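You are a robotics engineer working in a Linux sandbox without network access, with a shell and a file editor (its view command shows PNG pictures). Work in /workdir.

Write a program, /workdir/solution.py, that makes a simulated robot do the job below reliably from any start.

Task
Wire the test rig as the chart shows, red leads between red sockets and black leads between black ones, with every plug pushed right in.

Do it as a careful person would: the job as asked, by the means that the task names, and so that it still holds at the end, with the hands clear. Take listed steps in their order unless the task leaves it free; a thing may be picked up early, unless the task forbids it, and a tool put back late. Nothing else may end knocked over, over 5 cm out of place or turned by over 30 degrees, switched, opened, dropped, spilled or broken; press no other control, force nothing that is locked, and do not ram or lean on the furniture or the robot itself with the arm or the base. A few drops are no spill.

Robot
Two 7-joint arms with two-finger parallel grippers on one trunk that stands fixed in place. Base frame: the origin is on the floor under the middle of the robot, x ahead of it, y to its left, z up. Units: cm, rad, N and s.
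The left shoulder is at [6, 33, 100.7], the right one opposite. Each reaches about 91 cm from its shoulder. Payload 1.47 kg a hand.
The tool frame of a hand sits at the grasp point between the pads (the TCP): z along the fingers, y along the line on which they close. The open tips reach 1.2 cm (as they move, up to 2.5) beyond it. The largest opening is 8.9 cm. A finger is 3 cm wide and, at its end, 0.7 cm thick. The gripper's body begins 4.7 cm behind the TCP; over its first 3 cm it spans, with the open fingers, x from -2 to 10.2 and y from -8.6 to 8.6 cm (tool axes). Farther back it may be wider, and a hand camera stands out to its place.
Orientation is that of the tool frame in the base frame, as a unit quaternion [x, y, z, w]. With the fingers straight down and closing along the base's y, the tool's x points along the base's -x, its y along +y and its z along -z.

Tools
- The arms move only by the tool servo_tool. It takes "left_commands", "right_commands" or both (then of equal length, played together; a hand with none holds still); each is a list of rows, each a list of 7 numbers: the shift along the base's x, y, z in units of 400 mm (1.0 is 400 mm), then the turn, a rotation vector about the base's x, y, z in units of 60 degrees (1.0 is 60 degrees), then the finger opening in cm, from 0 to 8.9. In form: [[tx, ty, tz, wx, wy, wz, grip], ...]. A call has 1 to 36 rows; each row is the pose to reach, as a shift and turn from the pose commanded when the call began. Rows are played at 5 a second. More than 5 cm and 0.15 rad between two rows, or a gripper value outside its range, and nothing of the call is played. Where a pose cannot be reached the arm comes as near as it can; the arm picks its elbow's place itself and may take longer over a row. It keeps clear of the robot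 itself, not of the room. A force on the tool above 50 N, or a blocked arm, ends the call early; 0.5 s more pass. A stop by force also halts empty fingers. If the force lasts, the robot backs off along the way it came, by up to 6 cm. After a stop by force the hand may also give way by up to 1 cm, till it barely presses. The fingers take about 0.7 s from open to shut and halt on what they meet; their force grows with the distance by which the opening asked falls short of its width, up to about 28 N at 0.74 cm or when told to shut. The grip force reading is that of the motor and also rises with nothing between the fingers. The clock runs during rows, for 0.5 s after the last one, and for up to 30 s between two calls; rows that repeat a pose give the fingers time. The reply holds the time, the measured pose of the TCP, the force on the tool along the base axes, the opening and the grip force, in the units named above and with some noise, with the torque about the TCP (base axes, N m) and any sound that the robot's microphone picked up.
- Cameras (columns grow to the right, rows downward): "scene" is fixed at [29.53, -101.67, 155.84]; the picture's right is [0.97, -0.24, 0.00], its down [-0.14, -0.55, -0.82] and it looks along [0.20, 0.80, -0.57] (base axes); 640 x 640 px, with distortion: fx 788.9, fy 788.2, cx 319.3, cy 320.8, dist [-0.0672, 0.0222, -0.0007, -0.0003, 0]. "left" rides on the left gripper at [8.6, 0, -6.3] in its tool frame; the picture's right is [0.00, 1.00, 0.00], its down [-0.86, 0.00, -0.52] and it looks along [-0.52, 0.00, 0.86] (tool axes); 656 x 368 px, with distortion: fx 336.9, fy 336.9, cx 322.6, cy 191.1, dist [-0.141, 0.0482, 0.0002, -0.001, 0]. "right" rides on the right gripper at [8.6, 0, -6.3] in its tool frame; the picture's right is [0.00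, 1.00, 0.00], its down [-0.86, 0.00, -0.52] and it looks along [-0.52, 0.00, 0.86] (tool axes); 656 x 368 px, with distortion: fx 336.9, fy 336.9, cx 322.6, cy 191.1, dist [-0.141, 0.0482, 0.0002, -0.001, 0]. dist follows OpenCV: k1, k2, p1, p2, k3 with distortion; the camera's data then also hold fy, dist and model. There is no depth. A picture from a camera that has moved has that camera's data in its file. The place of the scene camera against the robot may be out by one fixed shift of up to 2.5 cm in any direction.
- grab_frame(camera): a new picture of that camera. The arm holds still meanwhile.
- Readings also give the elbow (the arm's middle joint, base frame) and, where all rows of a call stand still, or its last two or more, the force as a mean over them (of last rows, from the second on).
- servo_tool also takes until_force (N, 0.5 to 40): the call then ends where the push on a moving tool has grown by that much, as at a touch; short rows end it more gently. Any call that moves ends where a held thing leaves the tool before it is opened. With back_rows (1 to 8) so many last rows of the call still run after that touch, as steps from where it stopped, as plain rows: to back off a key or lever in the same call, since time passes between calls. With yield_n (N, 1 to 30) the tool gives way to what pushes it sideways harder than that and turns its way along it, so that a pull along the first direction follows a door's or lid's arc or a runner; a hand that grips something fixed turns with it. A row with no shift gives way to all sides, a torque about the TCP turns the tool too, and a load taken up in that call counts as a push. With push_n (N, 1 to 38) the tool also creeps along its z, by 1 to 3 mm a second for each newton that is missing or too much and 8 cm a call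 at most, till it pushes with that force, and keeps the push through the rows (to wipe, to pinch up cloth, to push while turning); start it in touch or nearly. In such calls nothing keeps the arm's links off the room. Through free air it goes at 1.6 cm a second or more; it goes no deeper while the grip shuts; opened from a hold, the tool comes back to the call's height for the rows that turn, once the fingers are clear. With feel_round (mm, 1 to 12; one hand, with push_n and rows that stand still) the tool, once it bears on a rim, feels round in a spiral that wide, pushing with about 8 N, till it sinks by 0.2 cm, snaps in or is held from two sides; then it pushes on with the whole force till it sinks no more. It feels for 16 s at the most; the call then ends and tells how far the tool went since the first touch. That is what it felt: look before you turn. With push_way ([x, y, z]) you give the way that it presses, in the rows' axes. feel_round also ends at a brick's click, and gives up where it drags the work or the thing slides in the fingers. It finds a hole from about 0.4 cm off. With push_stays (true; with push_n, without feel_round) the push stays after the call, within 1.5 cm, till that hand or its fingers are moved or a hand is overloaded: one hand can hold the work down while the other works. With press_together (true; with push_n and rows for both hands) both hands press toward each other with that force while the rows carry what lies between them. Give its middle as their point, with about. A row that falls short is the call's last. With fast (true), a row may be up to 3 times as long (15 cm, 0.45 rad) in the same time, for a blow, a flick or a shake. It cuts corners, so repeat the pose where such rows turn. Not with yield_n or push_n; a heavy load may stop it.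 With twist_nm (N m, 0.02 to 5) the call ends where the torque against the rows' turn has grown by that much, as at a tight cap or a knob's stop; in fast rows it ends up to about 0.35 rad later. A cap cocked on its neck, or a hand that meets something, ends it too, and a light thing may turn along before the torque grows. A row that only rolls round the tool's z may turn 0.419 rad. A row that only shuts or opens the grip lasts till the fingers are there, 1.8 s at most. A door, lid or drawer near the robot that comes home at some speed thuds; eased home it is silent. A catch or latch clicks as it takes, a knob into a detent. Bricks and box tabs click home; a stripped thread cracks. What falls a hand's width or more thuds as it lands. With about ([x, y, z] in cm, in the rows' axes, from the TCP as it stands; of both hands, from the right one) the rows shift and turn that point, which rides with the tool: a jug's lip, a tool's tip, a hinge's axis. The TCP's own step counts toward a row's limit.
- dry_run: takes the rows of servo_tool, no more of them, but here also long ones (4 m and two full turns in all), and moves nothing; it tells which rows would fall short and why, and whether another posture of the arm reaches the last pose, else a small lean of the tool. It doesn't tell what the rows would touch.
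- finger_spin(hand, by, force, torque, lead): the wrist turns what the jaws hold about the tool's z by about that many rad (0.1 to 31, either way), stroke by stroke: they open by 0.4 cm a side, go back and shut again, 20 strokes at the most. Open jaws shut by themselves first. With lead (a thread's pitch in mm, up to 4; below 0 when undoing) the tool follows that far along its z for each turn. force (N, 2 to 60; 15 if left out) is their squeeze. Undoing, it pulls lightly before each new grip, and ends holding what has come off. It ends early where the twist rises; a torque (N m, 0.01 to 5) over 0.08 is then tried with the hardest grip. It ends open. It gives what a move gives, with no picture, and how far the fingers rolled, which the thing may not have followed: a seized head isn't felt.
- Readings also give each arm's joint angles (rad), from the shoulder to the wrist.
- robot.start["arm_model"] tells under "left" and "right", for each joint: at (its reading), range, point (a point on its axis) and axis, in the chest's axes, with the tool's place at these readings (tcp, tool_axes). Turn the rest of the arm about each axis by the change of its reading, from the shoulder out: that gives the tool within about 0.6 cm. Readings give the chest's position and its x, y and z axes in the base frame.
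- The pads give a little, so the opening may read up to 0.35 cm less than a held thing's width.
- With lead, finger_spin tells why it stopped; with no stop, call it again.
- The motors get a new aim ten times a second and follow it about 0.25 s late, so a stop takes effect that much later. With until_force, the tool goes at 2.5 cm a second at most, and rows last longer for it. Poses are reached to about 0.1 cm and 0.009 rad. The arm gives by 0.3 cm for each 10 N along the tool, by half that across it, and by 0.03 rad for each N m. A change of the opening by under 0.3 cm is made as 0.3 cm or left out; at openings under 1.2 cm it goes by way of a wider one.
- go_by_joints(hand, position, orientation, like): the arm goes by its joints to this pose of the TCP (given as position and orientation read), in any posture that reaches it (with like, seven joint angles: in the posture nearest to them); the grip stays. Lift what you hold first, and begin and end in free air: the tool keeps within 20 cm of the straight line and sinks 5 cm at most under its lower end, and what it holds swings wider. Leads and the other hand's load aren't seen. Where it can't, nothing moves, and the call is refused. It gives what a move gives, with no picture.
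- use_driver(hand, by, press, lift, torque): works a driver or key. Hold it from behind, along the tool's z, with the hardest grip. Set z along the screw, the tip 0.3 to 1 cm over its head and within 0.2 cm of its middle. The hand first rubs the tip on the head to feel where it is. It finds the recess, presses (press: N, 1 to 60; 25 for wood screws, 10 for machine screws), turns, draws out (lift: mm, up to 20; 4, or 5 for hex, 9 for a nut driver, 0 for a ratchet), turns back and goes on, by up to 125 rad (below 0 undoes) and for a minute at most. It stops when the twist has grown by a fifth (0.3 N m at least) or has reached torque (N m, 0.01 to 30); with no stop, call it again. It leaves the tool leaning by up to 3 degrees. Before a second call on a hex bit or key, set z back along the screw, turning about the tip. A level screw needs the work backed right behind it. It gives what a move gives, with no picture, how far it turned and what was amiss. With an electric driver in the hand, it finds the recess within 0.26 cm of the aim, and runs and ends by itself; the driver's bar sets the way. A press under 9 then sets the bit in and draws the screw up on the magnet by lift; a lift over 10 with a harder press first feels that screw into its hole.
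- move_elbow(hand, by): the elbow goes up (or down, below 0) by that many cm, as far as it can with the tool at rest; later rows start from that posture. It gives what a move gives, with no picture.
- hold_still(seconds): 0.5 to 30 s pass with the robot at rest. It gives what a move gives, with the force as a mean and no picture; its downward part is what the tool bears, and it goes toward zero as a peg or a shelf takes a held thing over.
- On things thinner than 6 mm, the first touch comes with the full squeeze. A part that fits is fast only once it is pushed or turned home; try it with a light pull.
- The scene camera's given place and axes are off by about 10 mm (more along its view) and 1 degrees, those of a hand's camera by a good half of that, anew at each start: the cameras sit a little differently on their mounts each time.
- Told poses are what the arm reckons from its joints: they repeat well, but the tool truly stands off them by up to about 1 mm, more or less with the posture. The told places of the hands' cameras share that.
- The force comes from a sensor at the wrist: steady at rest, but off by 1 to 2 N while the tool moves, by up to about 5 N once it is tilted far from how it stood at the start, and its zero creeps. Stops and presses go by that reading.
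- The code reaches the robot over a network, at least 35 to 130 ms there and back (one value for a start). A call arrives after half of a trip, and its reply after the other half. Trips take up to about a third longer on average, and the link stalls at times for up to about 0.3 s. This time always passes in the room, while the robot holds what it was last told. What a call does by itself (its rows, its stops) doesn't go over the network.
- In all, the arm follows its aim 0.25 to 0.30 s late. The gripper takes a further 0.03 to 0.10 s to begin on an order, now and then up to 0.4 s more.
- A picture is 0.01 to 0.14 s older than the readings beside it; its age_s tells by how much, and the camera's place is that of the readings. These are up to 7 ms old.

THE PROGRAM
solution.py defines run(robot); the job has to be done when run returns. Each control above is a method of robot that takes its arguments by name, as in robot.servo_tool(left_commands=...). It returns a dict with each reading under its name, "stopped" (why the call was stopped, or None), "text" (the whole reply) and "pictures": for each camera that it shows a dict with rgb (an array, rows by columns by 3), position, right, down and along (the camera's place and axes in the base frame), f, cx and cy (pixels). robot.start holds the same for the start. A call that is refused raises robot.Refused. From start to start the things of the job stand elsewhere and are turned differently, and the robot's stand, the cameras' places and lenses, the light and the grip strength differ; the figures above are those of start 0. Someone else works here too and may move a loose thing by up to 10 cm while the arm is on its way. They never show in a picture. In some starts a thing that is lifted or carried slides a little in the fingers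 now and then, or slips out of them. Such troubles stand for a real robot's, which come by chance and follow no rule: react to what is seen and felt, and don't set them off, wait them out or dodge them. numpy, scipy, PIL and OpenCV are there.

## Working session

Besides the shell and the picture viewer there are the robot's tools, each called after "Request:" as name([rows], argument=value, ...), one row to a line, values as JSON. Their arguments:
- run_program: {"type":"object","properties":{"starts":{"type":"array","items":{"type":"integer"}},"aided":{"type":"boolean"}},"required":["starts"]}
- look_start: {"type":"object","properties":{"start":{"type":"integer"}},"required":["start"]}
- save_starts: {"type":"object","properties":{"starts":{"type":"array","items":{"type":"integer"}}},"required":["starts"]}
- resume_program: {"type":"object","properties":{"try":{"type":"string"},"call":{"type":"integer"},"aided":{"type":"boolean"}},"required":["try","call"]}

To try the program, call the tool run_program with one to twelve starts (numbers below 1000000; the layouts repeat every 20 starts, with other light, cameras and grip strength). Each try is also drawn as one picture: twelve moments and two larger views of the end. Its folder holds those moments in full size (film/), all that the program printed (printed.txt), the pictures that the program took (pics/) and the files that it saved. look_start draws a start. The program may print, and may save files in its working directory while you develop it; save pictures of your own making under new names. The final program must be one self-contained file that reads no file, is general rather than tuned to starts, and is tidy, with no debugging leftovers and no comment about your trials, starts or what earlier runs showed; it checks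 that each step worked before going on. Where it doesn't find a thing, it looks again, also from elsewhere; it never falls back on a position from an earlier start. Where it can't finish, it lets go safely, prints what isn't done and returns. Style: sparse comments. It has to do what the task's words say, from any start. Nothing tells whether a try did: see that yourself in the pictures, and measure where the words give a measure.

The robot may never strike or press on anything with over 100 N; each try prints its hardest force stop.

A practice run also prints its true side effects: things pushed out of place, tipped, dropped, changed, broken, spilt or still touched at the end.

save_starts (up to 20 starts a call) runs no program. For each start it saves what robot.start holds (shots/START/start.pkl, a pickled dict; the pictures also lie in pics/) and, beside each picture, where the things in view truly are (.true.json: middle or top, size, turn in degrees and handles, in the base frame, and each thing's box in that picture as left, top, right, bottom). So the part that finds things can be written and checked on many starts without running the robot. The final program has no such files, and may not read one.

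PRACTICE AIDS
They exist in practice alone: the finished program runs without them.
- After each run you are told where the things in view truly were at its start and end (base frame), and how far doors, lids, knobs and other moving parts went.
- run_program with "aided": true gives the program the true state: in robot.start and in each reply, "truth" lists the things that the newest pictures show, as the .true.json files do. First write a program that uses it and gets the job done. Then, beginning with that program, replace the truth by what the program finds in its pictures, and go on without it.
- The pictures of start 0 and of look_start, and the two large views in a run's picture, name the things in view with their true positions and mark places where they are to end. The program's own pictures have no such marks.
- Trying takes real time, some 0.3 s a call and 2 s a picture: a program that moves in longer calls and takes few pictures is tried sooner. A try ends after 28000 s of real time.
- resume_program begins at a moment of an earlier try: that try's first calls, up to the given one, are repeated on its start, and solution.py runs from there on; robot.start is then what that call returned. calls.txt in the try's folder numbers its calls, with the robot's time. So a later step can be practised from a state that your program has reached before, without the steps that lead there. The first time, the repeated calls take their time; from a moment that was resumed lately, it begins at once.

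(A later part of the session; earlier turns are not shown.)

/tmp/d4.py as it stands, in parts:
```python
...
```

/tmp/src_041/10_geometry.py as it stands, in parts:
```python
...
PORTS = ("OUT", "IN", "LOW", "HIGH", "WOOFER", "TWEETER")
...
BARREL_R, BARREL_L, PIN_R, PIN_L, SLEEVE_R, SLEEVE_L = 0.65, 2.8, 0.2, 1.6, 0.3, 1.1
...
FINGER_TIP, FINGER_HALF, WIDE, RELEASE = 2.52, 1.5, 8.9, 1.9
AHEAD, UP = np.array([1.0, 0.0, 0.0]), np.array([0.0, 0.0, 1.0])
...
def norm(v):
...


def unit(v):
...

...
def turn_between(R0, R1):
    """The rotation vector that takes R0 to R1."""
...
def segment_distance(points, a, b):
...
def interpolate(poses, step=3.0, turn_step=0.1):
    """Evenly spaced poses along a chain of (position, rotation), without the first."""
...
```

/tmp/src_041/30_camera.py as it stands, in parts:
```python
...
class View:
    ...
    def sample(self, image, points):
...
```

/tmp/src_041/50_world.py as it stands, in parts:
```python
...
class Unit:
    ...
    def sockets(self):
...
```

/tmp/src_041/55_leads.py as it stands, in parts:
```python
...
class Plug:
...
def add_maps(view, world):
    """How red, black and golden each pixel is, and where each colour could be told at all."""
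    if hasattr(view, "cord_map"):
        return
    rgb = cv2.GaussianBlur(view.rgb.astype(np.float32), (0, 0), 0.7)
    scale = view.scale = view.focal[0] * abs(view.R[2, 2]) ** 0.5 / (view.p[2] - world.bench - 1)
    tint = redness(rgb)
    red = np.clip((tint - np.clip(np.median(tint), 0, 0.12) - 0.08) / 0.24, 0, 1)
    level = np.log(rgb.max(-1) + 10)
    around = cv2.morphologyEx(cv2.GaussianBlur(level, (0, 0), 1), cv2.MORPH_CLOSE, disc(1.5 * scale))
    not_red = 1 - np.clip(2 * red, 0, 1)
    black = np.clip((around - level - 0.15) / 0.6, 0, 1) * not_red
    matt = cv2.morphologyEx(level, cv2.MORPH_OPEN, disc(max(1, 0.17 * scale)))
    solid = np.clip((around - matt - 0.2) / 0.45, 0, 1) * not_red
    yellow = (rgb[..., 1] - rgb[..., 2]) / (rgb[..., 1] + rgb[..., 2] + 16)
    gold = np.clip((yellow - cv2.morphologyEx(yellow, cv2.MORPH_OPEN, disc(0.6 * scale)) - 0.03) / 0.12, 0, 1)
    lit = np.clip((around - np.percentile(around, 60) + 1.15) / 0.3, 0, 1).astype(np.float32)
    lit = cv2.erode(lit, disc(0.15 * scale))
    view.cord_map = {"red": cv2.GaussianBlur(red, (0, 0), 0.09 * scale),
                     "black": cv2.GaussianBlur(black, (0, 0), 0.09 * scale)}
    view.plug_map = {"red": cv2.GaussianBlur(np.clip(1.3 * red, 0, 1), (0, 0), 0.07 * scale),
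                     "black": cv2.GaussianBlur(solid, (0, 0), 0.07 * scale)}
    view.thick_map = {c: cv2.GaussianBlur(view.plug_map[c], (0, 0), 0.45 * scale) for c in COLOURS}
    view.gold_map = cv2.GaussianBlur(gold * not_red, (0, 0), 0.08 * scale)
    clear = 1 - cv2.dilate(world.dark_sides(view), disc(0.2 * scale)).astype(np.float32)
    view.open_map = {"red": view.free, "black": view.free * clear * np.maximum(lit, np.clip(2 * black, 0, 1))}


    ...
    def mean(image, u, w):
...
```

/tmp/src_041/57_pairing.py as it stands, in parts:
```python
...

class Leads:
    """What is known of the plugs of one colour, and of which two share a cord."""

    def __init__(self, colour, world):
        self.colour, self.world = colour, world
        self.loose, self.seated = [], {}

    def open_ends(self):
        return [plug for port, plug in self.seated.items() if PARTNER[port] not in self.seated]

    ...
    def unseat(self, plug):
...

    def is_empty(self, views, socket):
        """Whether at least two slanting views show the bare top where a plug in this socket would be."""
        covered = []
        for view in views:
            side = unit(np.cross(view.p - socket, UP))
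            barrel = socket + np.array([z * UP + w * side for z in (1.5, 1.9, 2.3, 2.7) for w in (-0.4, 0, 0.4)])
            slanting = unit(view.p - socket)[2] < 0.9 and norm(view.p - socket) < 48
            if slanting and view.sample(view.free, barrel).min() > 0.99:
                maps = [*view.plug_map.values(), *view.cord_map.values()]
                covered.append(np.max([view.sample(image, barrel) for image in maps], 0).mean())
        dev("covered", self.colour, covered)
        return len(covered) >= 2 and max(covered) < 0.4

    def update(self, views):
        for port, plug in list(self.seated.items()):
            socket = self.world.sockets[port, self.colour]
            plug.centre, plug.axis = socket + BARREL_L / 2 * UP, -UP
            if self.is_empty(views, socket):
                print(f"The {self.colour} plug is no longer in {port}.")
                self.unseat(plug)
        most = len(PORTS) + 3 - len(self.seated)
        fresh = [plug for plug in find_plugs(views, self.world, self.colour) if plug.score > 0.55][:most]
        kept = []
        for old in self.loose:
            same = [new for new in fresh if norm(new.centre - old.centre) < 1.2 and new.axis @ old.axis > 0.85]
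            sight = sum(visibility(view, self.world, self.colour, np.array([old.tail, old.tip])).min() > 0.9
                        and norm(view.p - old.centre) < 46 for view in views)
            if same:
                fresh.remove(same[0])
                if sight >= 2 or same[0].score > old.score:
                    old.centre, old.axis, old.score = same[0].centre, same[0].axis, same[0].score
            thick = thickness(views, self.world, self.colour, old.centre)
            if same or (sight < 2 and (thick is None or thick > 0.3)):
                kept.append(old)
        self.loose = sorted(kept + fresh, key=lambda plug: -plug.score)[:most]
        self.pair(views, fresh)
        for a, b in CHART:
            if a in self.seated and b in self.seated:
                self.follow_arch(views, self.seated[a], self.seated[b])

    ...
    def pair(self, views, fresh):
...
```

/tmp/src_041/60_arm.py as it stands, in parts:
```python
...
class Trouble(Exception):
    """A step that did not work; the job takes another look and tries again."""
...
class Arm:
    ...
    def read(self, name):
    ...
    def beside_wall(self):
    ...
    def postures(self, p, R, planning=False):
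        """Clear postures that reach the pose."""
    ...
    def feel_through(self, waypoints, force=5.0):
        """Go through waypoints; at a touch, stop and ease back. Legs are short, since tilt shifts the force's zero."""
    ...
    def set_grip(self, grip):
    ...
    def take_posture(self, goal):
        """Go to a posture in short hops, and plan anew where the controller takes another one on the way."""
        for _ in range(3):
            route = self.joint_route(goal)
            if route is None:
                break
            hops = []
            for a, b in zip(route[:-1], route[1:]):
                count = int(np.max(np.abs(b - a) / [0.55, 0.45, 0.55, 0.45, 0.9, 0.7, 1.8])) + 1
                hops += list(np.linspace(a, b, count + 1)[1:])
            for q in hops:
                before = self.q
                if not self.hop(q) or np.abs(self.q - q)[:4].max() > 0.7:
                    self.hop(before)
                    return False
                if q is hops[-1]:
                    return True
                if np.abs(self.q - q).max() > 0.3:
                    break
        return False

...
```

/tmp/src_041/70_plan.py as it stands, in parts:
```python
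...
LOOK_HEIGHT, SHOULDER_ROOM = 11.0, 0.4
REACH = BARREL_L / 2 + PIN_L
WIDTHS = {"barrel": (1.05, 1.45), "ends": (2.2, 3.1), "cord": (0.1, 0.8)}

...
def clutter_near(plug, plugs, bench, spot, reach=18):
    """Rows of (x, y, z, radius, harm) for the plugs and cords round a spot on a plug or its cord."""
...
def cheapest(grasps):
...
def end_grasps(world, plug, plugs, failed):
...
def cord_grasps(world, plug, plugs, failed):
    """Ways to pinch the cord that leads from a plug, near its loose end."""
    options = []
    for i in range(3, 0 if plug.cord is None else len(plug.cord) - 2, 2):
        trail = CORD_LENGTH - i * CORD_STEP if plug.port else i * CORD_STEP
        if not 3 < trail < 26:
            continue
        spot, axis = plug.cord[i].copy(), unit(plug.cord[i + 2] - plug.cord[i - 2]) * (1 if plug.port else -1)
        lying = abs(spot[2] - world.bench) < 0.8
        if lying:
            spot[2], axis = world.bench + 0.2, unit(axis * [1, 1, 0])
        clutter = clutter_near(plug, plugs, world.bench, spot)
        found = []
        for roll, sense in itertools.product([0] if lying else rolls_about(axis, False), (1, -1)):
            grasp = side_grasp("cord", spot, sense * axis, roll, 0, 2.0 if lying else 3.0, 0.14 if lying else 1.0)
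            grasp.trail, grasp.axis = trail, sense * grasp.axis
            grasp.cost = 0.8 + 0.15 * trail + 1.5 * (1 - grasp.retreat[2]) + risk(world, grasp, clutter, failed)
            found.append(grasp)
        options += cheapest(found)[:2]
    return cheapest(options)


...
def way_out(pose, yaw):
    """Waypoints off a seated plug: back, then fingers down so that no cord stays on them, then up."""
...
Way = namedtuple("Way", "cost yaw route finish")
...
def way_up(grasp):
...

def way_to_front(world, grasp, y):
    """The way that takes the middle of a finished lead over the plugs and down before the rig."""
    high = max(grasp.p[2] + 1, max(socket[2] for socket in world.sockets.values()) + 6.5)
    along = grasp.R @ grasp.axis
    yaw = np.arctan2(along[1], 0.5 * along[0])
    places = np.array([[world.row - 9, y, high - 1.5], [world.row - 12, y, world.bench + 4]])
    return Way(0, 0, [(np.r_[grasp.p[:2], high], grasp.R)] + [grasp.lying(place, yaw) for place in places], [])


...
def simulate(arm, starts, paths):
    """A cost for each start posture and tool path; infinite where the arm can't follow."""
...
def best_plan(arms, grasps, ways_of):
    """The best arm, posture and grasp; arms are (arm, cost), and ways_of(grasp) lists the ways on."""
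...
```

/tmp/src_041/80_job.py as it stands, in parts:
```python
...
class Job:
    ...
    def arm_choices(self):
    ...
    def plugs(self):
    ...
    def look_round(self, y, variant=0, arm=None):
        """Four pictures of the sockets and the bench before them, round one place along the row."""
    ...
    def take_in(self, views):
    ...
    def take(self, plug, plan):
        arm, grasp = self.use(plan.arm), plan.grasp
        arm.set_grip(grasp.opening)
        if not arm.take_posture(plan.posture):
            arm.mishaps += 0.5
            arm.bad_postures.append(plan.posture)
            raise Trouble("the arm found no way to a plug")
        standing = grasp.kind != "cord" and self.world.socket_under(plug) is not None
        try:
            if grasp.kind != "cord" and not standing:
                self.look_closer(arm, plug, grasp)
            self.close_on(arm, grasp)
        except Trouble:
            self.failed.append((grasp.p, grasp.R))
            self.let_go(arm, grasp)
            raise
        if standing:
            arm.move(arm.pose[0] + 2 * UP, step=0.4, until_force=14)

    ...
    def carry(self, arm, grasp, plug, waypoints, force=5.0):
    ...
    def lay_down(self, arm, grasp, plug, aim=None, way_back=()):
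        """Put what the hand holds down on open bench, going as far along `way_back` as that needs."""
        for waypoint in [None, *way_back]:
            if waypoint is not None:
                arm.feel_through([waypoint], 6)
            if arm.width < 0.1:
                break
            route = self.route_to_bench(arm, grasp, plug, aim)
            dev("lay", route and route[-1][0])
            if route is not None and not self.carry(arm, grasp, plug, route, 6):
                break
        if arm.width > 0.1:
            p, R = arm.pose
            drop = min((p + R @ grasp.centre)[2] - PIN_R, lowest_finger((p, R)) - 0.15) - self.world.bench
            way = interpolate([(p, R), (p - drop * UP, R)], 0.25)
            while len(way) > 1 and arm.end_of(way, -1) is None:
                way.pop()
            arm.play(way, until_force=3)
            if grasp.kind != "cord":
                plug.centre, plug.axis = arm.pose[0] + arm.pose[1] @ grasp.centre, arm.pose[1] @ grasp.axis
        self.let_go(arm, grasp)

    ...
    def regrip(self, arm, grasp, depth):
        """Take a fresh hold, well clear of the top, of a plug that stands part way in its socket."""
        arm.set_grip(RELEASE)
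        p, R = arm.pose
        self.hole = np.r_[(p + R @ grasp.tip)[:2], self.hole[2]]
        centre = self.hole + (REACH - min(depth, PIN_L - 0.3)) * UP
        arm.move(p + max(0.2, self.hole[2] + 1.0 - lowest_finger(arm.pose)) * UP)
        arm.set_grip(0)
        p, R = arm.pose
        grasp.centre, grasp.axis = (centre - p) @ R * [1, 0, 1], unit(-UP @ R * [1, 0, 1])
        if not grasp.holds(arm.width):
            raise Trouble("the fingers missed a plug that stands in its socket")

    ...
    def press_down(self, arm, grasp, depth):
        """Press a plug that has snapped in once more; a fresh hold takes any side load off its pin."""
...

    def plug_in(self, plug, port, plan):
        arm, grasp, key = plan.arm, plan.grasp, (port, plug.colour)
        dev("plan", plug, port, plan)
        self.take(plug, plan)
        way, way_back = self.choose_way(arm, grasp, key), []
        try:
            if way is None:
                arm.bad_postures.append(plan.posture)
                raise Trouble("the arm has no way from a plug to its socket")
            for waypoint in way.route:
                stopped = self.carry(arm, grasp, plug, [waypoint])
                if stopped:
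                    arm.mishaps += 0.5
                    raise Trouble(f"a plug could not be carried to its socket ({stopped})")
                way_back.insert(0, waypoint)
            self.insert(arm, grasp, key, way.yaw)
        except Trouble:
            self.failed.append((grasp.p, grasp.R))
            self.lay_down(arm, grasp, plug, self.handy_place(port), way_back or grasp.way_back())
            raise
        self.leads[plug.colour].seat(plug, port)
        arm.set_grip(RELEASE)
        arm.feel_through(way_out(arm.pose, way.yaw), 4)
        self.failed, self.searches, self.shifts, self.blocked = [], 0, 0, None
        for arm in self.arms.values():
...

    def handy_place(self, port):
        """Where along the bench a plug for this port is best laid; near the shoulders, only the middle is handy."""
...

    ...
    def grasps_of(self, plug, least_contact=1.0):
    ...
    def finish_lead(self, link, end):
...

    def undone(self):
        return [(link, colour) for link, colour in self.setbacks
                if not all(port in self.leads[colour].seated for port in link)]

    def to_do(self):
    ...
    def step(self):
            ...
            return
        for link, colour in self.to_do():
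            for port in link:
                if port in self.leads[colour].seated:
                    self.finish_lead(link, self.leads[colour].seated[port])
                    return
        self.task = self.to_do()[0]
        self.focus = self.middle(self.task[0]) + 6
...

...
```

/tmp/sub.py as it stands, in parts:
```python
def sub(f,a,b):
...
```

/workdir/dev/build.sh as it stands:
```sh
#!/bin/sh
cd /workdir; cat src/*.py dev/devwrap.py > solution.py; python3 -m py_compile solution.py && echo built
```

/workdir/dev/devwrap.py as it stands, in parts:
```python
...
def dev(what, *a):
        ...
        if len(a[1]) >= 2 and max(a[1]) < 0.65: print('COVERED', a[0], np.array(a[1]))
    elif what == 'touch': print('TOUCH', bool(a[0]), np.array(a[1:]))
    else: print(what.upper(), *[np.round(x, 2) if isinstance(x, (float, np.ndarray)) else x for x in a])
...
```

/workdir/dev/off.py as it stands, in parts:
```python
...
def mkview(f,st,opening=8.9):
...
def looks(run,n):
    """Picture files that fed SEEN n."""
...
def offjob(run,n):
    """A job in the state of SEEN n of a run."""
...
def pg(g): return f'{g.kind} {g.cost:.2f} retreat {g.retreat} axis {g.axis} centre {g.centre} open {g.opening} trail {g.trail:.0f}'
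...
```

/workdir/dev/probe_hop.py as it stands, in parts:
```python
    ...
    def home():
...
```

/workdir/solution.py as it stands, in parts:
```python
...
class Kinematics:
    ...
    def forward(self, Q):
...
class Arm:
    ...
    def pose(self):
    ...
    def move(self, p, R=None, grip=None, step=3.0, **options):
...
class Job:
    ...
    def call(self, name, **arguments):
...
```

```bash
cd /workdir; export OMP_NUM_THREADS=1 OPENBLAS_NUM_THREADS=1; for f in runs/03[3-9]*/log.txt runs/04*/log.txt; do awk '/^SHIFT/{c=($0 ~ / cord /)} /^PLAN/{c=0} /^TOUCH/{t=c; next} t&&/servo/{ if (match($0,/ w0\.[0-9]+/)) {printf "%s ", substr($0,RSTART+2,RLENGTH-2); t=0} }' $f; done | tr ' ' '\n' | sort | uniq -c | tr '\n' ' '; echo; sed -n '/^class Plug/,/^def /p' src/55_leads.py | head -50; grep -n "def plugged" -A4 src/50_world.py; grep -n "def socket_under" -A8 src/50_world.py; cat > /tmp/d8.py <<'E'
exec(open('/workdir/dev/off.py').read())
job,st=offjob('runs/041_start233',8)
arm=job.left; arm.grip=3.0
plug=min(job.leads['red'].loose,key=lambda p:norm(p.centre-[28.75,38.48,74.86]))
near=(job.world,plug,job.plugs(),[])
for g in cheapest(job.grasps_of(plug,0.6)[:2]+end_grasps(*near)[:6])[:5]:
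    look=(g.p+LOOK_HEIGHT*g.retreat,g.R); Q=arm.postures(*look,planning=True)[:10]
    w=way_up(g); path=interpolate([look,(g.p,g.R)]+w.route,5,0.2)
    c=simulate(arm,Q,[path]*len(Q)); print(pg(g))
    for q,x in zip(Q,c): print('   ',q,'%.2f'%x)
E
python /tmp/d8.py
```

```text
     18 0.0       1 0.27       7 0.28       8 0.29       4 0.31       6 0.32       3 0.33       1 0.34       1 0.36       2 0.4       1 0.48       1 0.79 
class Plug:
    def __init__(self, colour, centre, axis, score=1.0):
        self.colour, self.centre, self.axis, self.score = colour, centre, axis, score
        self.port, self.mate, self.surety, self.cord, self.under = None, None, 0.0, None, set()

    @property
    def tail(self):
        return self.centre - self.axis * (BARREL_L / 2 + SLEEVE_L)

    @property
    def tip(self):
        return self.centre + self.axis * (BARREL_L / 2 + PIN_L)

    def refine(self, near, eye, bench):
        """Take in a fit made from close by, which tells little of the distance; False if it is not this plug."""
        ray, offset = unit(self.centre - eye), near.centre - self.centre
        aside, agreement = offset - ray * (offset @ ray), near.axis @ self.axis
        plain = near.score > 0.5 and norm(offset) < 1.3 and agreement > 0.93
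        shaded = near.score > 0.38 and self.score > 0.85 and norm(aside) < 0.6 and agreement > 0.88
        if not (plain or shaded):
            return False
        trust = np.clip((near.score - 0.4) / 0.3, 0, 1)
        centre, axis = self.centre + trust * (0.25 * offset + 0.75 * aside), unit(trust * near.axis + 0.5 * self.axis)
        lowest = bench + BARREL_R
        if abs(self.centre[2] - lowest + 0.05) < 0.3 and abs(self.axis[2]) < 0.12 and ray[2] < -0.5:
            centre, axis = centre + ray * (lowest - centre[2]) / ray[2], unit(axis * [1, 1, 0])
        self.centre, self.axis = centre, axis
        return True


def disc(radius):
107:    def plugged(self):
108-        return [self.sockets[key] for key in sorted(self.filled)]
109-
110-    def rig_distance(self, points):
111-        d = np.full(points.shape[:-1], 99.0)
99:    def socket_under(self, plug):
100-        """The place of the socket that a plug stands in, if any."""
101-        for place in self.sockets.values():
102-            if plug.axis[2] < -0.9 and norm((plug.centre - place)[:2]) < 0.7 and 0.8 < plug.centre[2] - place[2] < 3.0:
103-                return place
104-        return None
105-
106-    @property
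107-    def plugged(self):
barrel 0.00 retreat [-0.   -0.01  1.  ] axis [-0.98 -0.    0.18] centre [-0.52  0.    2.31] open 3.0 trail 0
    [-1.17 -0.47  0.94  2.56 -2.85 -0.79  0.87] inf
    [-1.51 -0.81  1.05  2.62 -2.46 -0.96  0.36] 0.90
barrel 0.16 retreat [-0.08  0.01  1.  ] axis [-0.98 -0.    0.18] centre [-0.52  0.    2.31] open 3.0 trail 0
    [-0.96 -0.5   0.7   2.65 -2.85 -0.74  0.84] inf
    [-1.26 -0.68  0.84  2.68 -2.59 -0.82  0.49] 1.18
    [-1.55 -0.96  0.93  2.74 -2.3  -1.03  0.11] 1.69
ends 0.70 retreat [-0.   -0.01  1.  ] axis [0. 1. 0.] centre [-0.   -0.    2.82] open 4.2 trail 0
    [-0.92 -1.02  0.7   2.9   0.62  1.2   2.16] 2.28
    [-0.32 -0.82  0.1   2.93  0.08  1.02  2.62] inf
    [ 2.12  1.09 -2.36  2.88  0.71  1.27  2.08] 2.56
ends 0.70 retreat [-0.   -0.01  1.  ] axis [-0. -1.  0.] centre [0.   0.   2.82] open 4.2 trail 0
    [-0.22 -0.81  0.    2.94 -0.01  1.01 -0.45] inf
    [-0.81 -0.95  0.61  2.91  0.52  1.14 -0.9 ] inf
    [ 2.27  0.99 -2.48  2.9   0.58  1.17 -0.95] infTraceback (most recent call last):
  File "/tmp/d8.py", line 9, in <module>
    c=simulate(arm,Q,[path]*len(Q)); print(pg(g))
  File "/workdir/src/70_plan.py", line 367, in simulate
    length = max(map(len, paths))
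ValueError: max() iterable argument is empty
```

```bash
cd /workdir; cat > dev/probe_like.py <<'E'
def run(robot):
    job = Job(robot); job.world.wall = 58; arm = job.left
    np.set_printoptions(precision=2, suppress=True, linewidth=200)
    park = np.array([-0.22,-0.81,0.12,2.05,0.21,0.87,0.67]); far = np.array([-1.08,-0.81,0.74,2.43,-1.57,-0.35,0.46])
    job.right.move(job.right.pose[0] + [5, -25, 10])
    arm.move(arm.pose[0] + [0, 0, 20], grip=3)
    q = arm.q
    for t in (0.33, 0.66, 1): arm.hop(q + t * (park - q))
    def hop(q, name):
        p, R = (x[0] for x in arm.kin.forward(q)[:2])
        try:
            r = job.call("go_by_joints", hand="left", position=p.tolist(), like=q.tolist(), orientation=Rotation.from_matrix(R).as_quat().tolist())
            d = np.abs(arm.q - q).max()
            if name or d > 0.1: print(name, 'dq %.2f' % d, arm.q if d > 0.1 else '', r['stopped'] or '')
            return r
        except robot.Refused as e: print(name, 'refused', e)
    at = lambda t: park + t * (far - park)
    for t in (0.35, 0.42, 0.47, 0.5, 0.53, 0.58, 0.65, 0.8, 1.0):
        r = hop(at(t), f'park->{t}'); hop(park, '')
        if t == 0.5: print(r['text'][:600])
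    hop(at(0.4), 'park->0.4'); hop(at(0.5), '0.4->0.5'); hop(at(0.6), '0.5->0.6'); hop(at(0.5), '0.6->0.5'); hop(park, '')
    for j in range(7):
        for s in (-0.15, 0.15):
            hop(at(0.5) + s * np.eye(7)[j], f'j{j+1} {s}'); hop(park, '')
E
cat src/*.py > solution.py; echo "def dev(*a): pass" >> solution.py; cat dev/probe_like.py >> solution.py
```

```text
(no output)
```

Request:
run_program(starts=[8], aided=true)

```text
start 8: the program ran to its end; ended at 133 s after 56 calls; force stops 0; side effects: none; picture: runs/042_start8/film.png
truly, at the start (base frame, cm): red test lead middle [31.9, 39.7, 74.4]; red banana plug middle [28.0, 51.6, 74.6], turned -177.0 degrees; red banana plug middle [32.1, 52.5, 74.6], turned -170.0 degrees; black test lead middle [33.8, 34.3, 74.3]; black banana plug middle [37.5, 46.4, 74.7], turned -124.0 degrees; black banana plug middle [41.2, 44.6, 74.6], turned 154.0 degrees; red test lead middle [43.3, -4.8, 74.3]; red banana plug middle [38.8, 7.0, 74.6], turned 13.0 degrees; red banana plug middle [42.9, 7.8, 74.6], turned -170.0 degrees; black test lead middle [30.3, 2.1, 74.3]; black banana plug middle [29.8, 14.8, 74.6], turned 171.0 degrees; black banana plug middle [34.0, 14.3, 74.6], turned 172.0 degrees; red test lead middle [32.9, -28.4, 74.3]; red banana plug middle [31.4, -15.8, 74.6], turned 140.0 degrees; red banana plug middle [35.6, -16.1, 74.6], turned 176.0 degrees; black test lead middle [41.7, -20.1, 74.3]
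truly, at the end (base frame, cm): red test lead middle [31.9, 39.7, 74.4]; red banana plug middle [28.0, 51.6, 74.6], turned -177.0 degrees; red banana plug middle [32.1, 52.5, 74.6], turned -170.0 degrees; black test lead middle [33.8, 34.3, 74.3]; black banana plug middle [37.5, 46.4, 74.7], turned -124.0 degrees; black banana plug middle [41.2, 44.6, 74.6], turned 154.0 degrees; red test lead middle [43.3, -4.8, 74.3]; red banana plug middle [38.8, 7.0, 74.6], turned 13.0 degrees; red banana plug middle [42.9, 7.8, 74.6], turned -170.0 degrees; black test lead middle [30.3, 2.1, 74.3]; black banana plug middle [29.8, 14.8, 74.6], turned 171.0 degrees; black banana plug middle [34.0, 14.3, 74.6], turned 172.0 degrees; red test lead middle [32.9, -28.4, 74.3]; red banana plug middle [31.4, -15.8, 74.6], turned 140.0 degrees; red banana plug middle [35.6, -16.1, 74.6], turned 176.0 degrees; black test lead middle [41.7, -20.1, 74.3]
park->0.35 dq 0.00  
park->0.42 dq 0.48 [-0.17 -0.72  0.16  2.15 -1.02  0.56  0.9 ] 
park->0.47 dq 0.52 [-0.15 -0.7   0.16  2.17 -1.15  0.55  0.9 ] 
park->0.5 dq 0.52 [-0.18 -0.69  0.18  2.18 -1.2   0.52  0.89] 
time: 27.5
left_position: [50.25, 35.73, 137.56]
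left_orientation: [0.725, 0.04, 0.612, -0.313]
left_contact_force: [3.1, -2.1, 1.4]
left_moment: [-0.08, 0.25, 0.49]
left_gripper_width: 3.05
left_grip_force: 0.0
left_joint angles: [-0.182, -0.695, 0.182, 2.176, -1.197, 0.515, 0.89]
left_elbow: [-8.41, 29.39, 126.49]
right_position: [43.99, -28.55, 119.25]
right_orientation: [-0.001, 1.0, 0.0, -0.001]
right_contact_force: [-0.1, -0.1, -0.2]
right_moment: [0.02, -0.01, 0.0]
right_gripper_width: 8.88
right_grip_force: 0.1
right_joint angles: [0.414, -0.243, -0.237, 1.632, -0.058, 1.747, -2.971]
r
park->0.53 dq 1.41 [ 0.73 -0.71 -0.28  2.17 -1.66  1.03  0.95] 
park->0.58 dq 2.74 [-0.56 -0.43  0.81  1.88  1.89 -0.7  -2.2 ] 
park->0.65 dq 0.44 [-0.36 -0.67  0.31  2.23 -1.39  0.35  0.8 ] 
park->0.8 dq 0.03  
park->1.0 dq 0.06  
park->0.4 dq 0.47 [-0.16 -0.72  0.16  2.15 -0.98  0.58  0.9 ] 
0.4->0.5 dq 0.00  
0.5->0.6 dq 0.03  
0.6->0.5 dq 0.01  
j1 -0.15 dq 0.96 [ 0.16 -0.67 -0.07  2.15 -1.44  0.8   0.96] 
j1 0.15 dq 0.91 [ 0.41 -0.67 -0.04  2.16 -1.44  0.77  0.98] 
j2 -0.15 dq 0.55 [-0.2  -0.82  0.26  2.17 -1.23  0.56  0.9 ] 
j2 0.15 dq 0.01  
j3 -0.15 dq 0.53 [-0.17 -0.74  0.04  2.17 -1.21  0.53  0.9 ] 
j3 0.15 dq 0.50 [-0.23 -0.65  0.36  2.18 -1.18  0.51  0.88] 
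j4 -0.15 dq 0.02  
j4 0.15 dq 0.01  
j5 -0.15 dq 0.90 [ 0.25 -0.67 -0.03  2.17 -1.48  0.79  0.88] 
j5 0.15 dq 0.77 [ 0.12 -0.67  0.01  2.15 -1.3   0.67  1.04] 
j6 -0.15 dq 0.58 [-0.22 -0.69  0.2   2.16 -1.26  0.36  0.95] 
j6 0.15 dq 0.47 [-0.18 -0.69  0.18  2.19 -1.14  0.67  0.84] 
j7 -0.15 dq 0.51 [-0.19 -0.69  0.19  2.17 -1.19  0.52  0.73] 
j7 0.15 dq 0.52 [-0.18 -0.69  0.18  2.18 -1.2   0.52  1.04]
```

```bash
cd /workdir; export OMP_NUM_THREADS=1 OPENBLAS_NUM_THREADS=1; cat > /tmp/d9.py <<'E'
src=open('/tmp/d4.py').read().split("print(len(rows))")[0]; exec(src)
kin=job.left.kin
park=np.array([-0.22,-0.81,0.12,2.05,0.21,0.87,0.67]); far = np.array([-1.08,-0.81,0.74,2.43,-1.57,-0.35,0.46])
at=lambda t:park+t*(far-park)
def feat(kin,a,b):
    p,R,pts,_=kin.forward(np.linspace(a,b,41))
    off=segment_distance(p,p[0],p[-1]).max(); L=norm(p[-1]-p[0]); arc=norm(np.diff(p,axis=0)).sum()
    ang=norm(turn_between(R[0],R[-1])); aarc=norm(turn_between(R[:-1],R[1:])).sum()
    return np.array([off,L,arc,arc/L,p[:,2].max()-max(p[0,2],p[-1,2]),min(p[0,2],p[-1,2])-p[:,2].min(),ang,aarc,np.abs(b-a).max(),norm(b-a)])
print('        off L arc ratio rise sink ang aarc dqmax dqnorm')
for t,ok in ((.35,1),(.4,0),(.42,0),(.47,0),(.5,0),(.53,0),(.58,0),(.65,0),(.8,1),(1,1)): print(ok,t,feat(kin,park,at(t)))
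for j in range(7):
    for s in (-.15,.15): print(int((j,s) in ((1,.15),(3,.15),(3,-.15))),j+1,s,feat(kin,park,at(.5)+s*np.eye(7)[j]))
for q in ([-0.17,-0.72,0.16,2.15,-1.02,0.56,0.9],[-0.18,-0.69,0.18,2.18,-1.2,0.52,0.89],[0.73,-0.71,-0.28,2.17,-1.66,1.03,0.95],[-0.56,-0.43,0.81,1.88,1.89,-0.7,-2.2],[-0.36,-0.67,0.31,2.23,-1.39,0.35,0.8]): print('taken',feat(kin,park,np.array(q)))
print('back',feat(kin,at(.5),park))
E
python /tmp/d9.py
```

```text
        off L arc ratio rise sink ang aarc dqmax dqnorm
1 0.35 [1.06 6.66 7.25 1.09 0.   0.   0.89 0.9  0.62 0.86]
0 0.4 [1.56 6.89 8.04 1.17 0.12 0.   1.01 1.03 0.71 0.98]
0 0.42 [1.81 6.97 8.4  1.21 0.24 0.   1.06 1.08 0.75 1.03]
0 0.47 [2.54 7.19 9.49 1.32 0.74 0.   1.18 1.2  0.84 1.15]
0 0.5 [ 3.05  7.37 10.26  1.39  1.18  0.    1.25  1.28  0.89  1.22]
0 0.53 [ 3.58  7.63 11.13  1.46  1.74  0.    1.32  1.35  0.94  1.29]
0 0.58 [ 4.45  8.27 12.79  1.55  2.    0.    1.43  1.48  1.03  1.42]
0 0.65 [ 5.45  9.75 15.58  1.6   1.99  0.    1.58  1.65  1.16  1.59]
1 0.8 [ 6.55 15.22 23.24  1.53  1.99  0.    1.88  2.03  1.42  1.95]
1 1 [ 7.21 25.75 36.43  1.41  2.    0.    2.24  2.54  1.78  2.44]
0 1 -0.15 [ 2.06 11.6  12.88  1.11  1.18  0.    1.27  1.31  0.89  1.28]
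0 1 0.15 [ 3.22  7.01 10.39  1.48  1.18  0.    1.24  1.27  0.89  1.18]
0 2 -0.15 [ 3.73  6.14 10.89  1.77  0.31  0.    1.35  1.38  0.89  1.23]
1 2 0.15 [ 2.78 13.41 14.82  1.11  0.    0.    1.15  1.19  0.89  1.23]
0 3 -0.15 [ 0.93 12.16 12.78  1.05  0.27  0.    1.18  1.21  0.89  1.19]
0 3 0.15 [ 2.83  9.79 12.16  1.24  0.82  0.    1.32  1.36  0.89  1.27]
1 4 -0.15 [ 3.74 10.19 13.53  1.33  0.    0.    1.31  1.33  0.89  1.21]
1 4 0.15 [ 2.8  12.28 13.72  1.12  0.    0.    1.2   1.24  0.89  1.25]
0 5 -0.15 [ 3.63  7.36 11.17  1.52  1.57  0.    1.39  1.42  1.04  1.33]
0 5 0.15 [2.47 7.4  9.43 1.28 0.85 0.   1.11 1.13 0.74 1.12]
0 6 -0.15 [ 4.32  7.37 12.24  1.66  1.28  0.    1.29  1.33  0.89  1.3 ]
0 6 0.15 [1.83 8.72 9.83 1.13 0.   0.   1.22 1.25 0.89 1.15]
0 7 -0.15 [ 3.05  7.37 10.26  1.39  1.18  0.    1.37  1.4   0.89  1.24]
0 7 0.15 [ 3.05  7.37 10.26  1.39  1.18  0.    1.13  1.16  0.89  1.22]
taken [2.48 7.08 9.44 1.33 0.   0.26 1.06 1.07 1.23 1.3 ]
taken [ 3.38  7.59 11.09  1.46  0.21  0.58  1.24  1.27  1.41  1.48]
taken [ 5.7   7.63 14.92  1.95  0.    3.77  1.32  1.37  1.87  2.17]
taken [15.02  8.12 33.58  4.13 11.71  0.    1.44  2.1   2.87  3.78]
taken [ 5.24  9.68 15.13  1.56  0.09  0.    1.58  1.63  1.6   1.72]
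back [ 3.05  7.37 10.26  1.39  1.18  0.    1.25  1.28  0.89  1.22]
```

```bash
cd /workdir; export OMP_NUM_THREADS=1 OPENBLAS_NUM_THREADS=1; cat > /tmp/d10.py <<'E'
src=open('/tmp/d9.py').read().split("print('        off")[0]; exec(src)
def f2(kin,a,b):
    Q=np.linspace(a,b,41); p,R,pts,_=kin.forward(Q)
    out=[p[-1,2]-p[0,2]]
    for P in (pts[:,4],pts[:,3],p+15*R[:,:,2],p-15*R[:,:,2]): out.append(min(P[0,2],P[-1,2])-P[:,2].min())
    out+= [p[:,1].max()-max(p[0,1],p[-1,1]), p[:,0].max()-max(p[0,0],p[-1,0])]
    return np.array(out)
for t,ok in ((.35,1),(.4,0),(.5,0),(.65,0),(.8,1),(1,1)): print(ok,t,f2(kin,park,at(t)))
for j in range(6):
    for s in (-.15,.15): print(int((j,s) in ((1,.15),(3,.15),(3,-.15))),j+1,s,f2(kin,park,at(.5)+s*np.eye(7)[j]))
F=np.array([np.r_[feat(job.arms[r[2]].kin,r[3],r[4]),f2(job.arms[r[2]].kin,r[3],r[4])[0],np.abs(r[4]-r[3])[4:6]] for r in rows if r[5]<0.15])
for name,m in (('ang>1',F[:,6]>1),('ang>1,|dz|<3',(F[:,6]>1)&(abs(F[:,10])<3)),('ang>1,|dz|<3,L<12',(F[:,6]>1)&(abs(F[:,10])<3)&(F[:,1]<12)),('dq5>.7 & dq6>.45',(F[:,11]>.7)&(F[:,12]>.45)),('.. & |dz|<3',(F[:,11]>.7)&(F[:,12]>.45)&(abs(F[:,10])<3))): print(name,m.sum())
E
python /tmp/d10.py
```

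```text
1 0.35 [2.   0.   0.   0.   0.   0.07 0.  ]
0 0.4 [1.87 0.   0.   0.   0.   0.35 0.  ]
0 0.5 [0.81 0.   0.   0.   0.   1.38 0.  ]
0 0.65 [-3.25  0.    0.    0.    0.    3.44  0.  ]
1 0.8 [-10.43   0.     0.     0.     0.     5.     0.  ]
1 1 [-23.51   0.     0.     0.     0.     5.     0.94]
0 1 -0.15 [0.81 0.   0.   0.   0.   0.   0.  ]
0 1 0.15 [0.81 0.   0.   0.   0.   1.99 0.  ]
0 2 -0.15 [5.91 0.   0.   0.   0.   3.57 0.  ]
1 2 0.15 [-5.11  0.    0.    0.    0.    0.23  0.  ]
0 3 -0.15 [3.05 0.   0.   0.   0.   0.   0.  ]
0 3 0.15 [-2.27  0.    0.    0.    0.    1.33  0.  ]
1 4 -0.15 [9.07 0.   0.   0.   0.   3.5  0.  ]
1 4 0.15 [-7.74  0.    0.    0.    0.    0.16  0.  ]
0 5 -0.15 [0.68 0.   0.   0.   0.   1.82 0.  ]
0 5 0.15 [0.93 0.   0.   0.   0.   0.94 0.  ]
0 6 -0.15 [2.88 0.   0.   0.   0.   3.69 0.  ]
0 6 0.15 [-1.32  0.    0.    0.01  0.    0.04  0.  ]
ang>1 660
ang>1,|dz|<3 135
ang>1,|dz|<3,L<12 123
dq5>.7 & dq6>.45 131
.. & |dz|<3 21<string>:9: RuntimeWarning: invalid value encountered in scalar divide
```

```bash
cd /workdir; export OMP_NUM_THREADS=1 OPENBLAS_NUM_THREADS=1; cat > /tmp/e3.py <<'E'
exec(open('/tmp/sub.py').read())
sub('src/55_leads.py','''None, None, 0.0, None, set()
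''','''None, None, 0.0, None, set()
        self.proud, self.false_alarms = False, 0
''')
sub('src/55_leads.py','''    view.thick_map = {c:''','''    view.any_map = np.max([*view.plug_map.values(), *view.cord_map.values()], 0)
    view.thick_map = {c:''')
s=open('src/57_pairing.py').read()
a=s.index("    def is_empty(self, views, socket):"); b=s.index("        most = len(PORTS) + 3")
s=s[:a]+'''    def is_empty(self, views, socket):
        """Whether the views show the bare top where a plug in this socket would be."""
        covered = [view.sample(view.any_map, outline(view, socket, (1.5, 1.9, 2.3, 2.7), (-0.4, 0, 0.4))).mean()
                   for view in views]
        return max(covered) < 0.4

    def stands_proud(self, views, socket):
        """Whether none of the views shows a bare spot just over the barrel of a plug that is right in."""
        covered, shifts = [], np.linspace(-0.25, 0.25, 11)
        for view in views:
            fits = [view.sample(view.plug_map[self.colour], outline(view, socket, np.linspace(0.8, 2.4, 5), across))
                    .sum(0) @ [-1, 1, 1, -1] for across in shifts[:, None] + [-0.85, -0.45, 0.45, 0.85]]
            far_rim = socket + 0.47 * unit((socket - view.p) * [1, 1, 0])
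            spots = outline(view, far_rim, [BARREL_L + 0.4], shifts[np.argmax(fits)] + np.array([-0.45, 0.45]))
            covered.append(view.sample(view.any_map, spots).min())
        dev("proud", self.colour, socket, covered)
        return min(covered) > 0.33

    def check_seated(self, views):
        for port, plug in list(self.seated.items()):
            socket = self.world.sockets[port, self.colour]
            plug.centre, plug.axis = socket + BARREL_L / 2 * UP, -UP
            slanting = [view for view in views if unit(view.p - socket)[2] < 0.9 and norm(view.p - socket) < 48
                        and view.sample(view.free, outline(view, socket, (1, 2, 3.4), (-0.5, 0.5))).min() > 0.99]
            if len(slanting) < 2:
                continue
            if self.is_empty(slanting, socket):
                print(f"The {self.colour} plug is no longer in {port}.")
                self.unseat(plug)
            plug.proud = port in self.seated and plug.false_alarms < 2 and self.stands_proud(slanting, socket)

    def update(self, views):
        self.check_seated(views)
'''+s[b:]
s=s.replace('''class Leads:
''','''def outline(view, place, heights, across):
    """Points over a place, by height and by distance across the line of sight."""
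    side = unit(np.cross(place - view.p, UP))
    return place + np.multiply.outer(heights, UP)[:, None] + np.multiply.outer(across, side)


class Leads:
''')
open('src/57_pairing.py','w').write(s)

sub('src/70_plan.py','"cord": (0.1, 0.8)}','"cord": (0.1, 0.45)}')
sub('src/70_plan.py','''        clutter = clutter_near(plug, plugs, world.bench, spot)
        found = []
''','''        # Straight over a seated plug, the fingers could catch its cord as well and pull it out.
        if any(segment_distance(spot, socket, socket + 7 * UP) < 2.5 for socket in world.plugged):
            continue
        clutter = clutter_near(plug, plugs, world.bench, spot)
        found = []
''')
sub('src/70_plan.py','''def way_to_front(world, grasp, y):''','''def way_off(grasp):
    yaw = np.arctan2(grasp.R[1, 2], grasp.R[0, 2])
    return Way(0, yaw, [], way_out((grasp.p - 0.5 * UP, grasp.R), yaw))


def way_to_front(world, grasp, y):''')
sub('src/60_arm.py','''            hops = []
''','''            # The controller is likelier to keep to the posture asked for in a short hop.
            hops, longest = [], np.array([0.55, 0.45, 0.55, 0.45, 0.9, 0.7, 1.8]) * (0.6 if self.beside_wall() else 1)
''')
sub('src/60_arm.py','np.abs(b - a) / [0.55, 0.45, 0.55, 0.45, 0.9, 0.7, 1.8]))','np.abs(b - a) / longest))')
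sub('src/80_job.py','''        if standing:
            arm.move''','''        if standing and not plug.port:
            arm.move''')
sub('src/80_job.py','''            if route is not None and not self.carry(arm, grasp, plug, route, 6):
                break
''','''            if route is not None and not self.carry(arm, grasp, plug, route, 6):
                break
            if route is not None and grasp.kind == "cord" and norm(arm.pose[0] - grasp.p) < 1.5:
                break
''')
sub('src/80_job.py','''    def handy_place(self, port):''','''    def reseat(self, link, plug):
        """If a look from lower down bears out that a plug has been pulled part way out, press it home."""
        self.task, self.focus = (link, plug.colour), plug.centre[1]
        self.take_in(self.look_round(self.focus, 3))
        if not plug.proud:
            plug.false_alarms += 1
            return
        print(f"The {plug.colour} plug in {plug.port} is not right in.")
        self.setbacks[self.task] += 4
        self.hole, self.heard_snap = self.world.sockets[plug.port, plug.colour], False
        plug.centre = self.hole + (BARREL_L / 2 + 0.8) * UP
        plan = best_plan(self.arm_choices(), self.grasps_of(plug)[:8], lambda grasp: [way_off(grasp)])
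        if plan is None:
            raise Trouble("no way was found to press a plug")
        dev("shift", plug, plan)
        self.take(plug, plan)
        try:
            for _ in range(2):
                self.press_down(plan.arm, plan.grasp, PIN_L)
        finally:
            self.leave(plan.arm, way_off(plan.grasp).yaw)
        plug.proud, plug.false_alarms = False, 0 if self.heard_snap else 2

    def handy_place(self, port):''')
sub('src/80_job.py','''        arm.set_grip(RELEASE)
        arm.feel_through(way_out(arm.pose, way.yaw), 4)
''','''        self.leave(arm, way.yaw)
''')
sub('src/80_job.py','''    def plug_in(self, plug, port, plan):''','''    def leave(self, arm, yaw):
        arm.set_grip(RELEASE)
        arm.feel_through(way_out(arm.pose, yaw), 4)

    def plug_in(self, plug, port, plan):''')
sub('src/80_job.py','''    def undone(self):
        return [(link, colour) for link, colour in self.setbacks
                if not all(port in self.leads[colour].seated for port in link)]
''','''    def ends_in(self, link, colour):
        return [plug for port, plug in self.leads[colour].seated.items() if port in link]

    def undone(self):
        return [task for task in self.setbacks if sum(not plug.proud for plug in self.ends_in(*task)) < 2]
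''')
sub('src/80_job.py','''        for link, colour in self.to_do():
            for port in link:
                if port in self.leads[colour].seated:
                    self.finish_lead(link, self.leads[colour].seated[port])
                    return
''','''        begun = [(link, plug) for link, colour in self.to_do() for plug in self.ends_in(link, colour)]
        if begun:
            link, plug = max(begun, key=lambda pair: pair[1].proud)
            if plug.proud:
                self.reseat(link, plug)
            else:
                self.finish_lead(link, plug)
            return
''')
sub('dev/devwrap.py',"    elif what == 'touch':","    elif what == 'proud':\n        if min(a[2]) > 0.22: print('PROUD', a[0], a[1], np.array(a[2]))\n    elif what == 'touch':")
E
python /tmp/e3.py; cat > /tmp/h5.py <<'E'
exec(open('/workdir/dev/off.py').read())
import io,contextlib
vals=[]
def dev(w,*a):
    if w=='proud': vals.append(min(a[2]))
runs=sorted(glob.glob('runs/041_*'))[int(sys.argv[1])::2]
for run in runs:
    N=len(glob.glob(run+'/seen*.pkl')); out=[]
    for n in (range(17,N+1) if '225' in run else range(N-2,N+1)):
        fs=looks(run,n)[-4:]
        if len(set(fs))<4: continue
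        job,st=offjob(run,n); V=[mkview(f,st) for f in fs]
        for v in V: add_maps(v,job.world)
        for L in job.leads.values():
            L.check_seated(V); out+=[(n,p.port,p.colour) for p in L.seated.values() if p.proud]
    job,st=offjob(run,N); costs=[]
    t=time.time()
    for p in [p for p in job.plugs() if p.port][::3]:
        c=p.centre; p.centre=job.world.sockets[p.port,p.colour]+(BARREL_L/2+0.8)*UP
        plan=best_plan(job.arm_choices(), job.grasps_of(p)[:8], lambda grasp: [way_off(grasp)]); p.centre=c
        costs.append(f'{p.port[:2]}{p.colour[0]} '+('None' if plan is None else f'{plan.arm.hand[0]}{plan.cost:.1f}/{plan.grasp.cost:.1f} y{way_off(plan.grasp).yaw:.1f}'))
    print(run[-3:],out,costs,'%.0fs'%(time.time()-t),flush=True)
print(len(vals),np.percentile(vals,[50,90,95]))
E
(python /tmp/h5.py 0 & python /tmp/h5.py 1; wait)
```

```text
220 [] ['TWr r3.0/2.0 y-0.5', 'OUr None', 'TWb r4.5/3.7 y1.0', 'OUb l1.4/0.3 y0.5'] 7s
222 [] ['TWr r5.3/3.6 y-0.5', 'LOr r4.4/3.6 y-0.5', 'TWb r0.8/0.2 y1.0', 'LOb l2.3/1.4 y0.0'] 7s
223 [] ['TWr l4.7/2.8 y0.0', 'LOr r4.6/3.7 y0.0', 'TWb r0.9/0.3 y1.6', 'LOb l4.0/3.6 y0.5'] 7s
225 [(18, 'TWEETER', 'red'), (19, 'WOOFER', 'black'), (22, 'TWEETER', 'red'), (27, 'TWEETER', 'red'), (27, 'IN', 'red')] ['TWr r5.7/4.0 y-0.5', 'LOr r1.2/0.3 y0.0', 'WOb l4.7/4.2 y0.0', 'TWb r0.9/0.2 y1.0'] 6s
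226 [(17, 'HIGH', 'red'), (18, 'IN', 'red')] ['TWr r4.2/3.3 y0.0', 'LOr l2.2/1.5 y0.0', 'LOb l0.3/0.1 y0.5', 'HIb l4.2/3.8 y0.0'] 7s
227 [] ['TWr l6.3/3.6 y-0.5', 'LOr r2.8/1.6 y0.0', 'WOb l4.4/3.0 y-0.5', 'TWb r1.0/0.2 y1.0'] 7s
228 [] ['TWr l3.6/2.4 y0.0', 'LOr None', 'WOb l4.5/3.6 y0.0', 'HIb l4.5/3.6 y0.5'] 8s
229 [(25, 'IN', 'red')] ['TWr r5.7/4.0 y-0.5', 'OUr None', 'WOb l5.2/4.1 y0.0', 'TWb r0.9/0.2 y1.0'] 6s
232 [(22, 'IN', 'red')] ['TWr r5.6/4.0 y-0.5', 'LOr r1.5/0.5 y0.0', 'WOb l4.2/2.8 y0.0', 'TWb r1.2/0.2 y1.0'] 6s
233 [] ['TWr l6.4/3.6 y-0.5', 'LOr r1.4/0.0 y0.0', 'WOb l5.0/3.9 y0.0', 'TWb r1.0/0.2 y1.0'] 6s
236 [] ['TWr l3.7/1.6 y0.0', 'OUr None', 'WOb l2.3/1.7 y0.0', 'TWb r0.9/0.2 y1.0'] 6s
109 [0.01 0.05 0.07]
239 [] ['TWr r5.8/4.0 y-0.5', 'LOr r1.5/0.3 y0.0', 'TWb r0.9/0.2 y1.0', 'LOb r2.5/1.2 y0.0'] 6s
133 [0.01 0.12 0.25]
```

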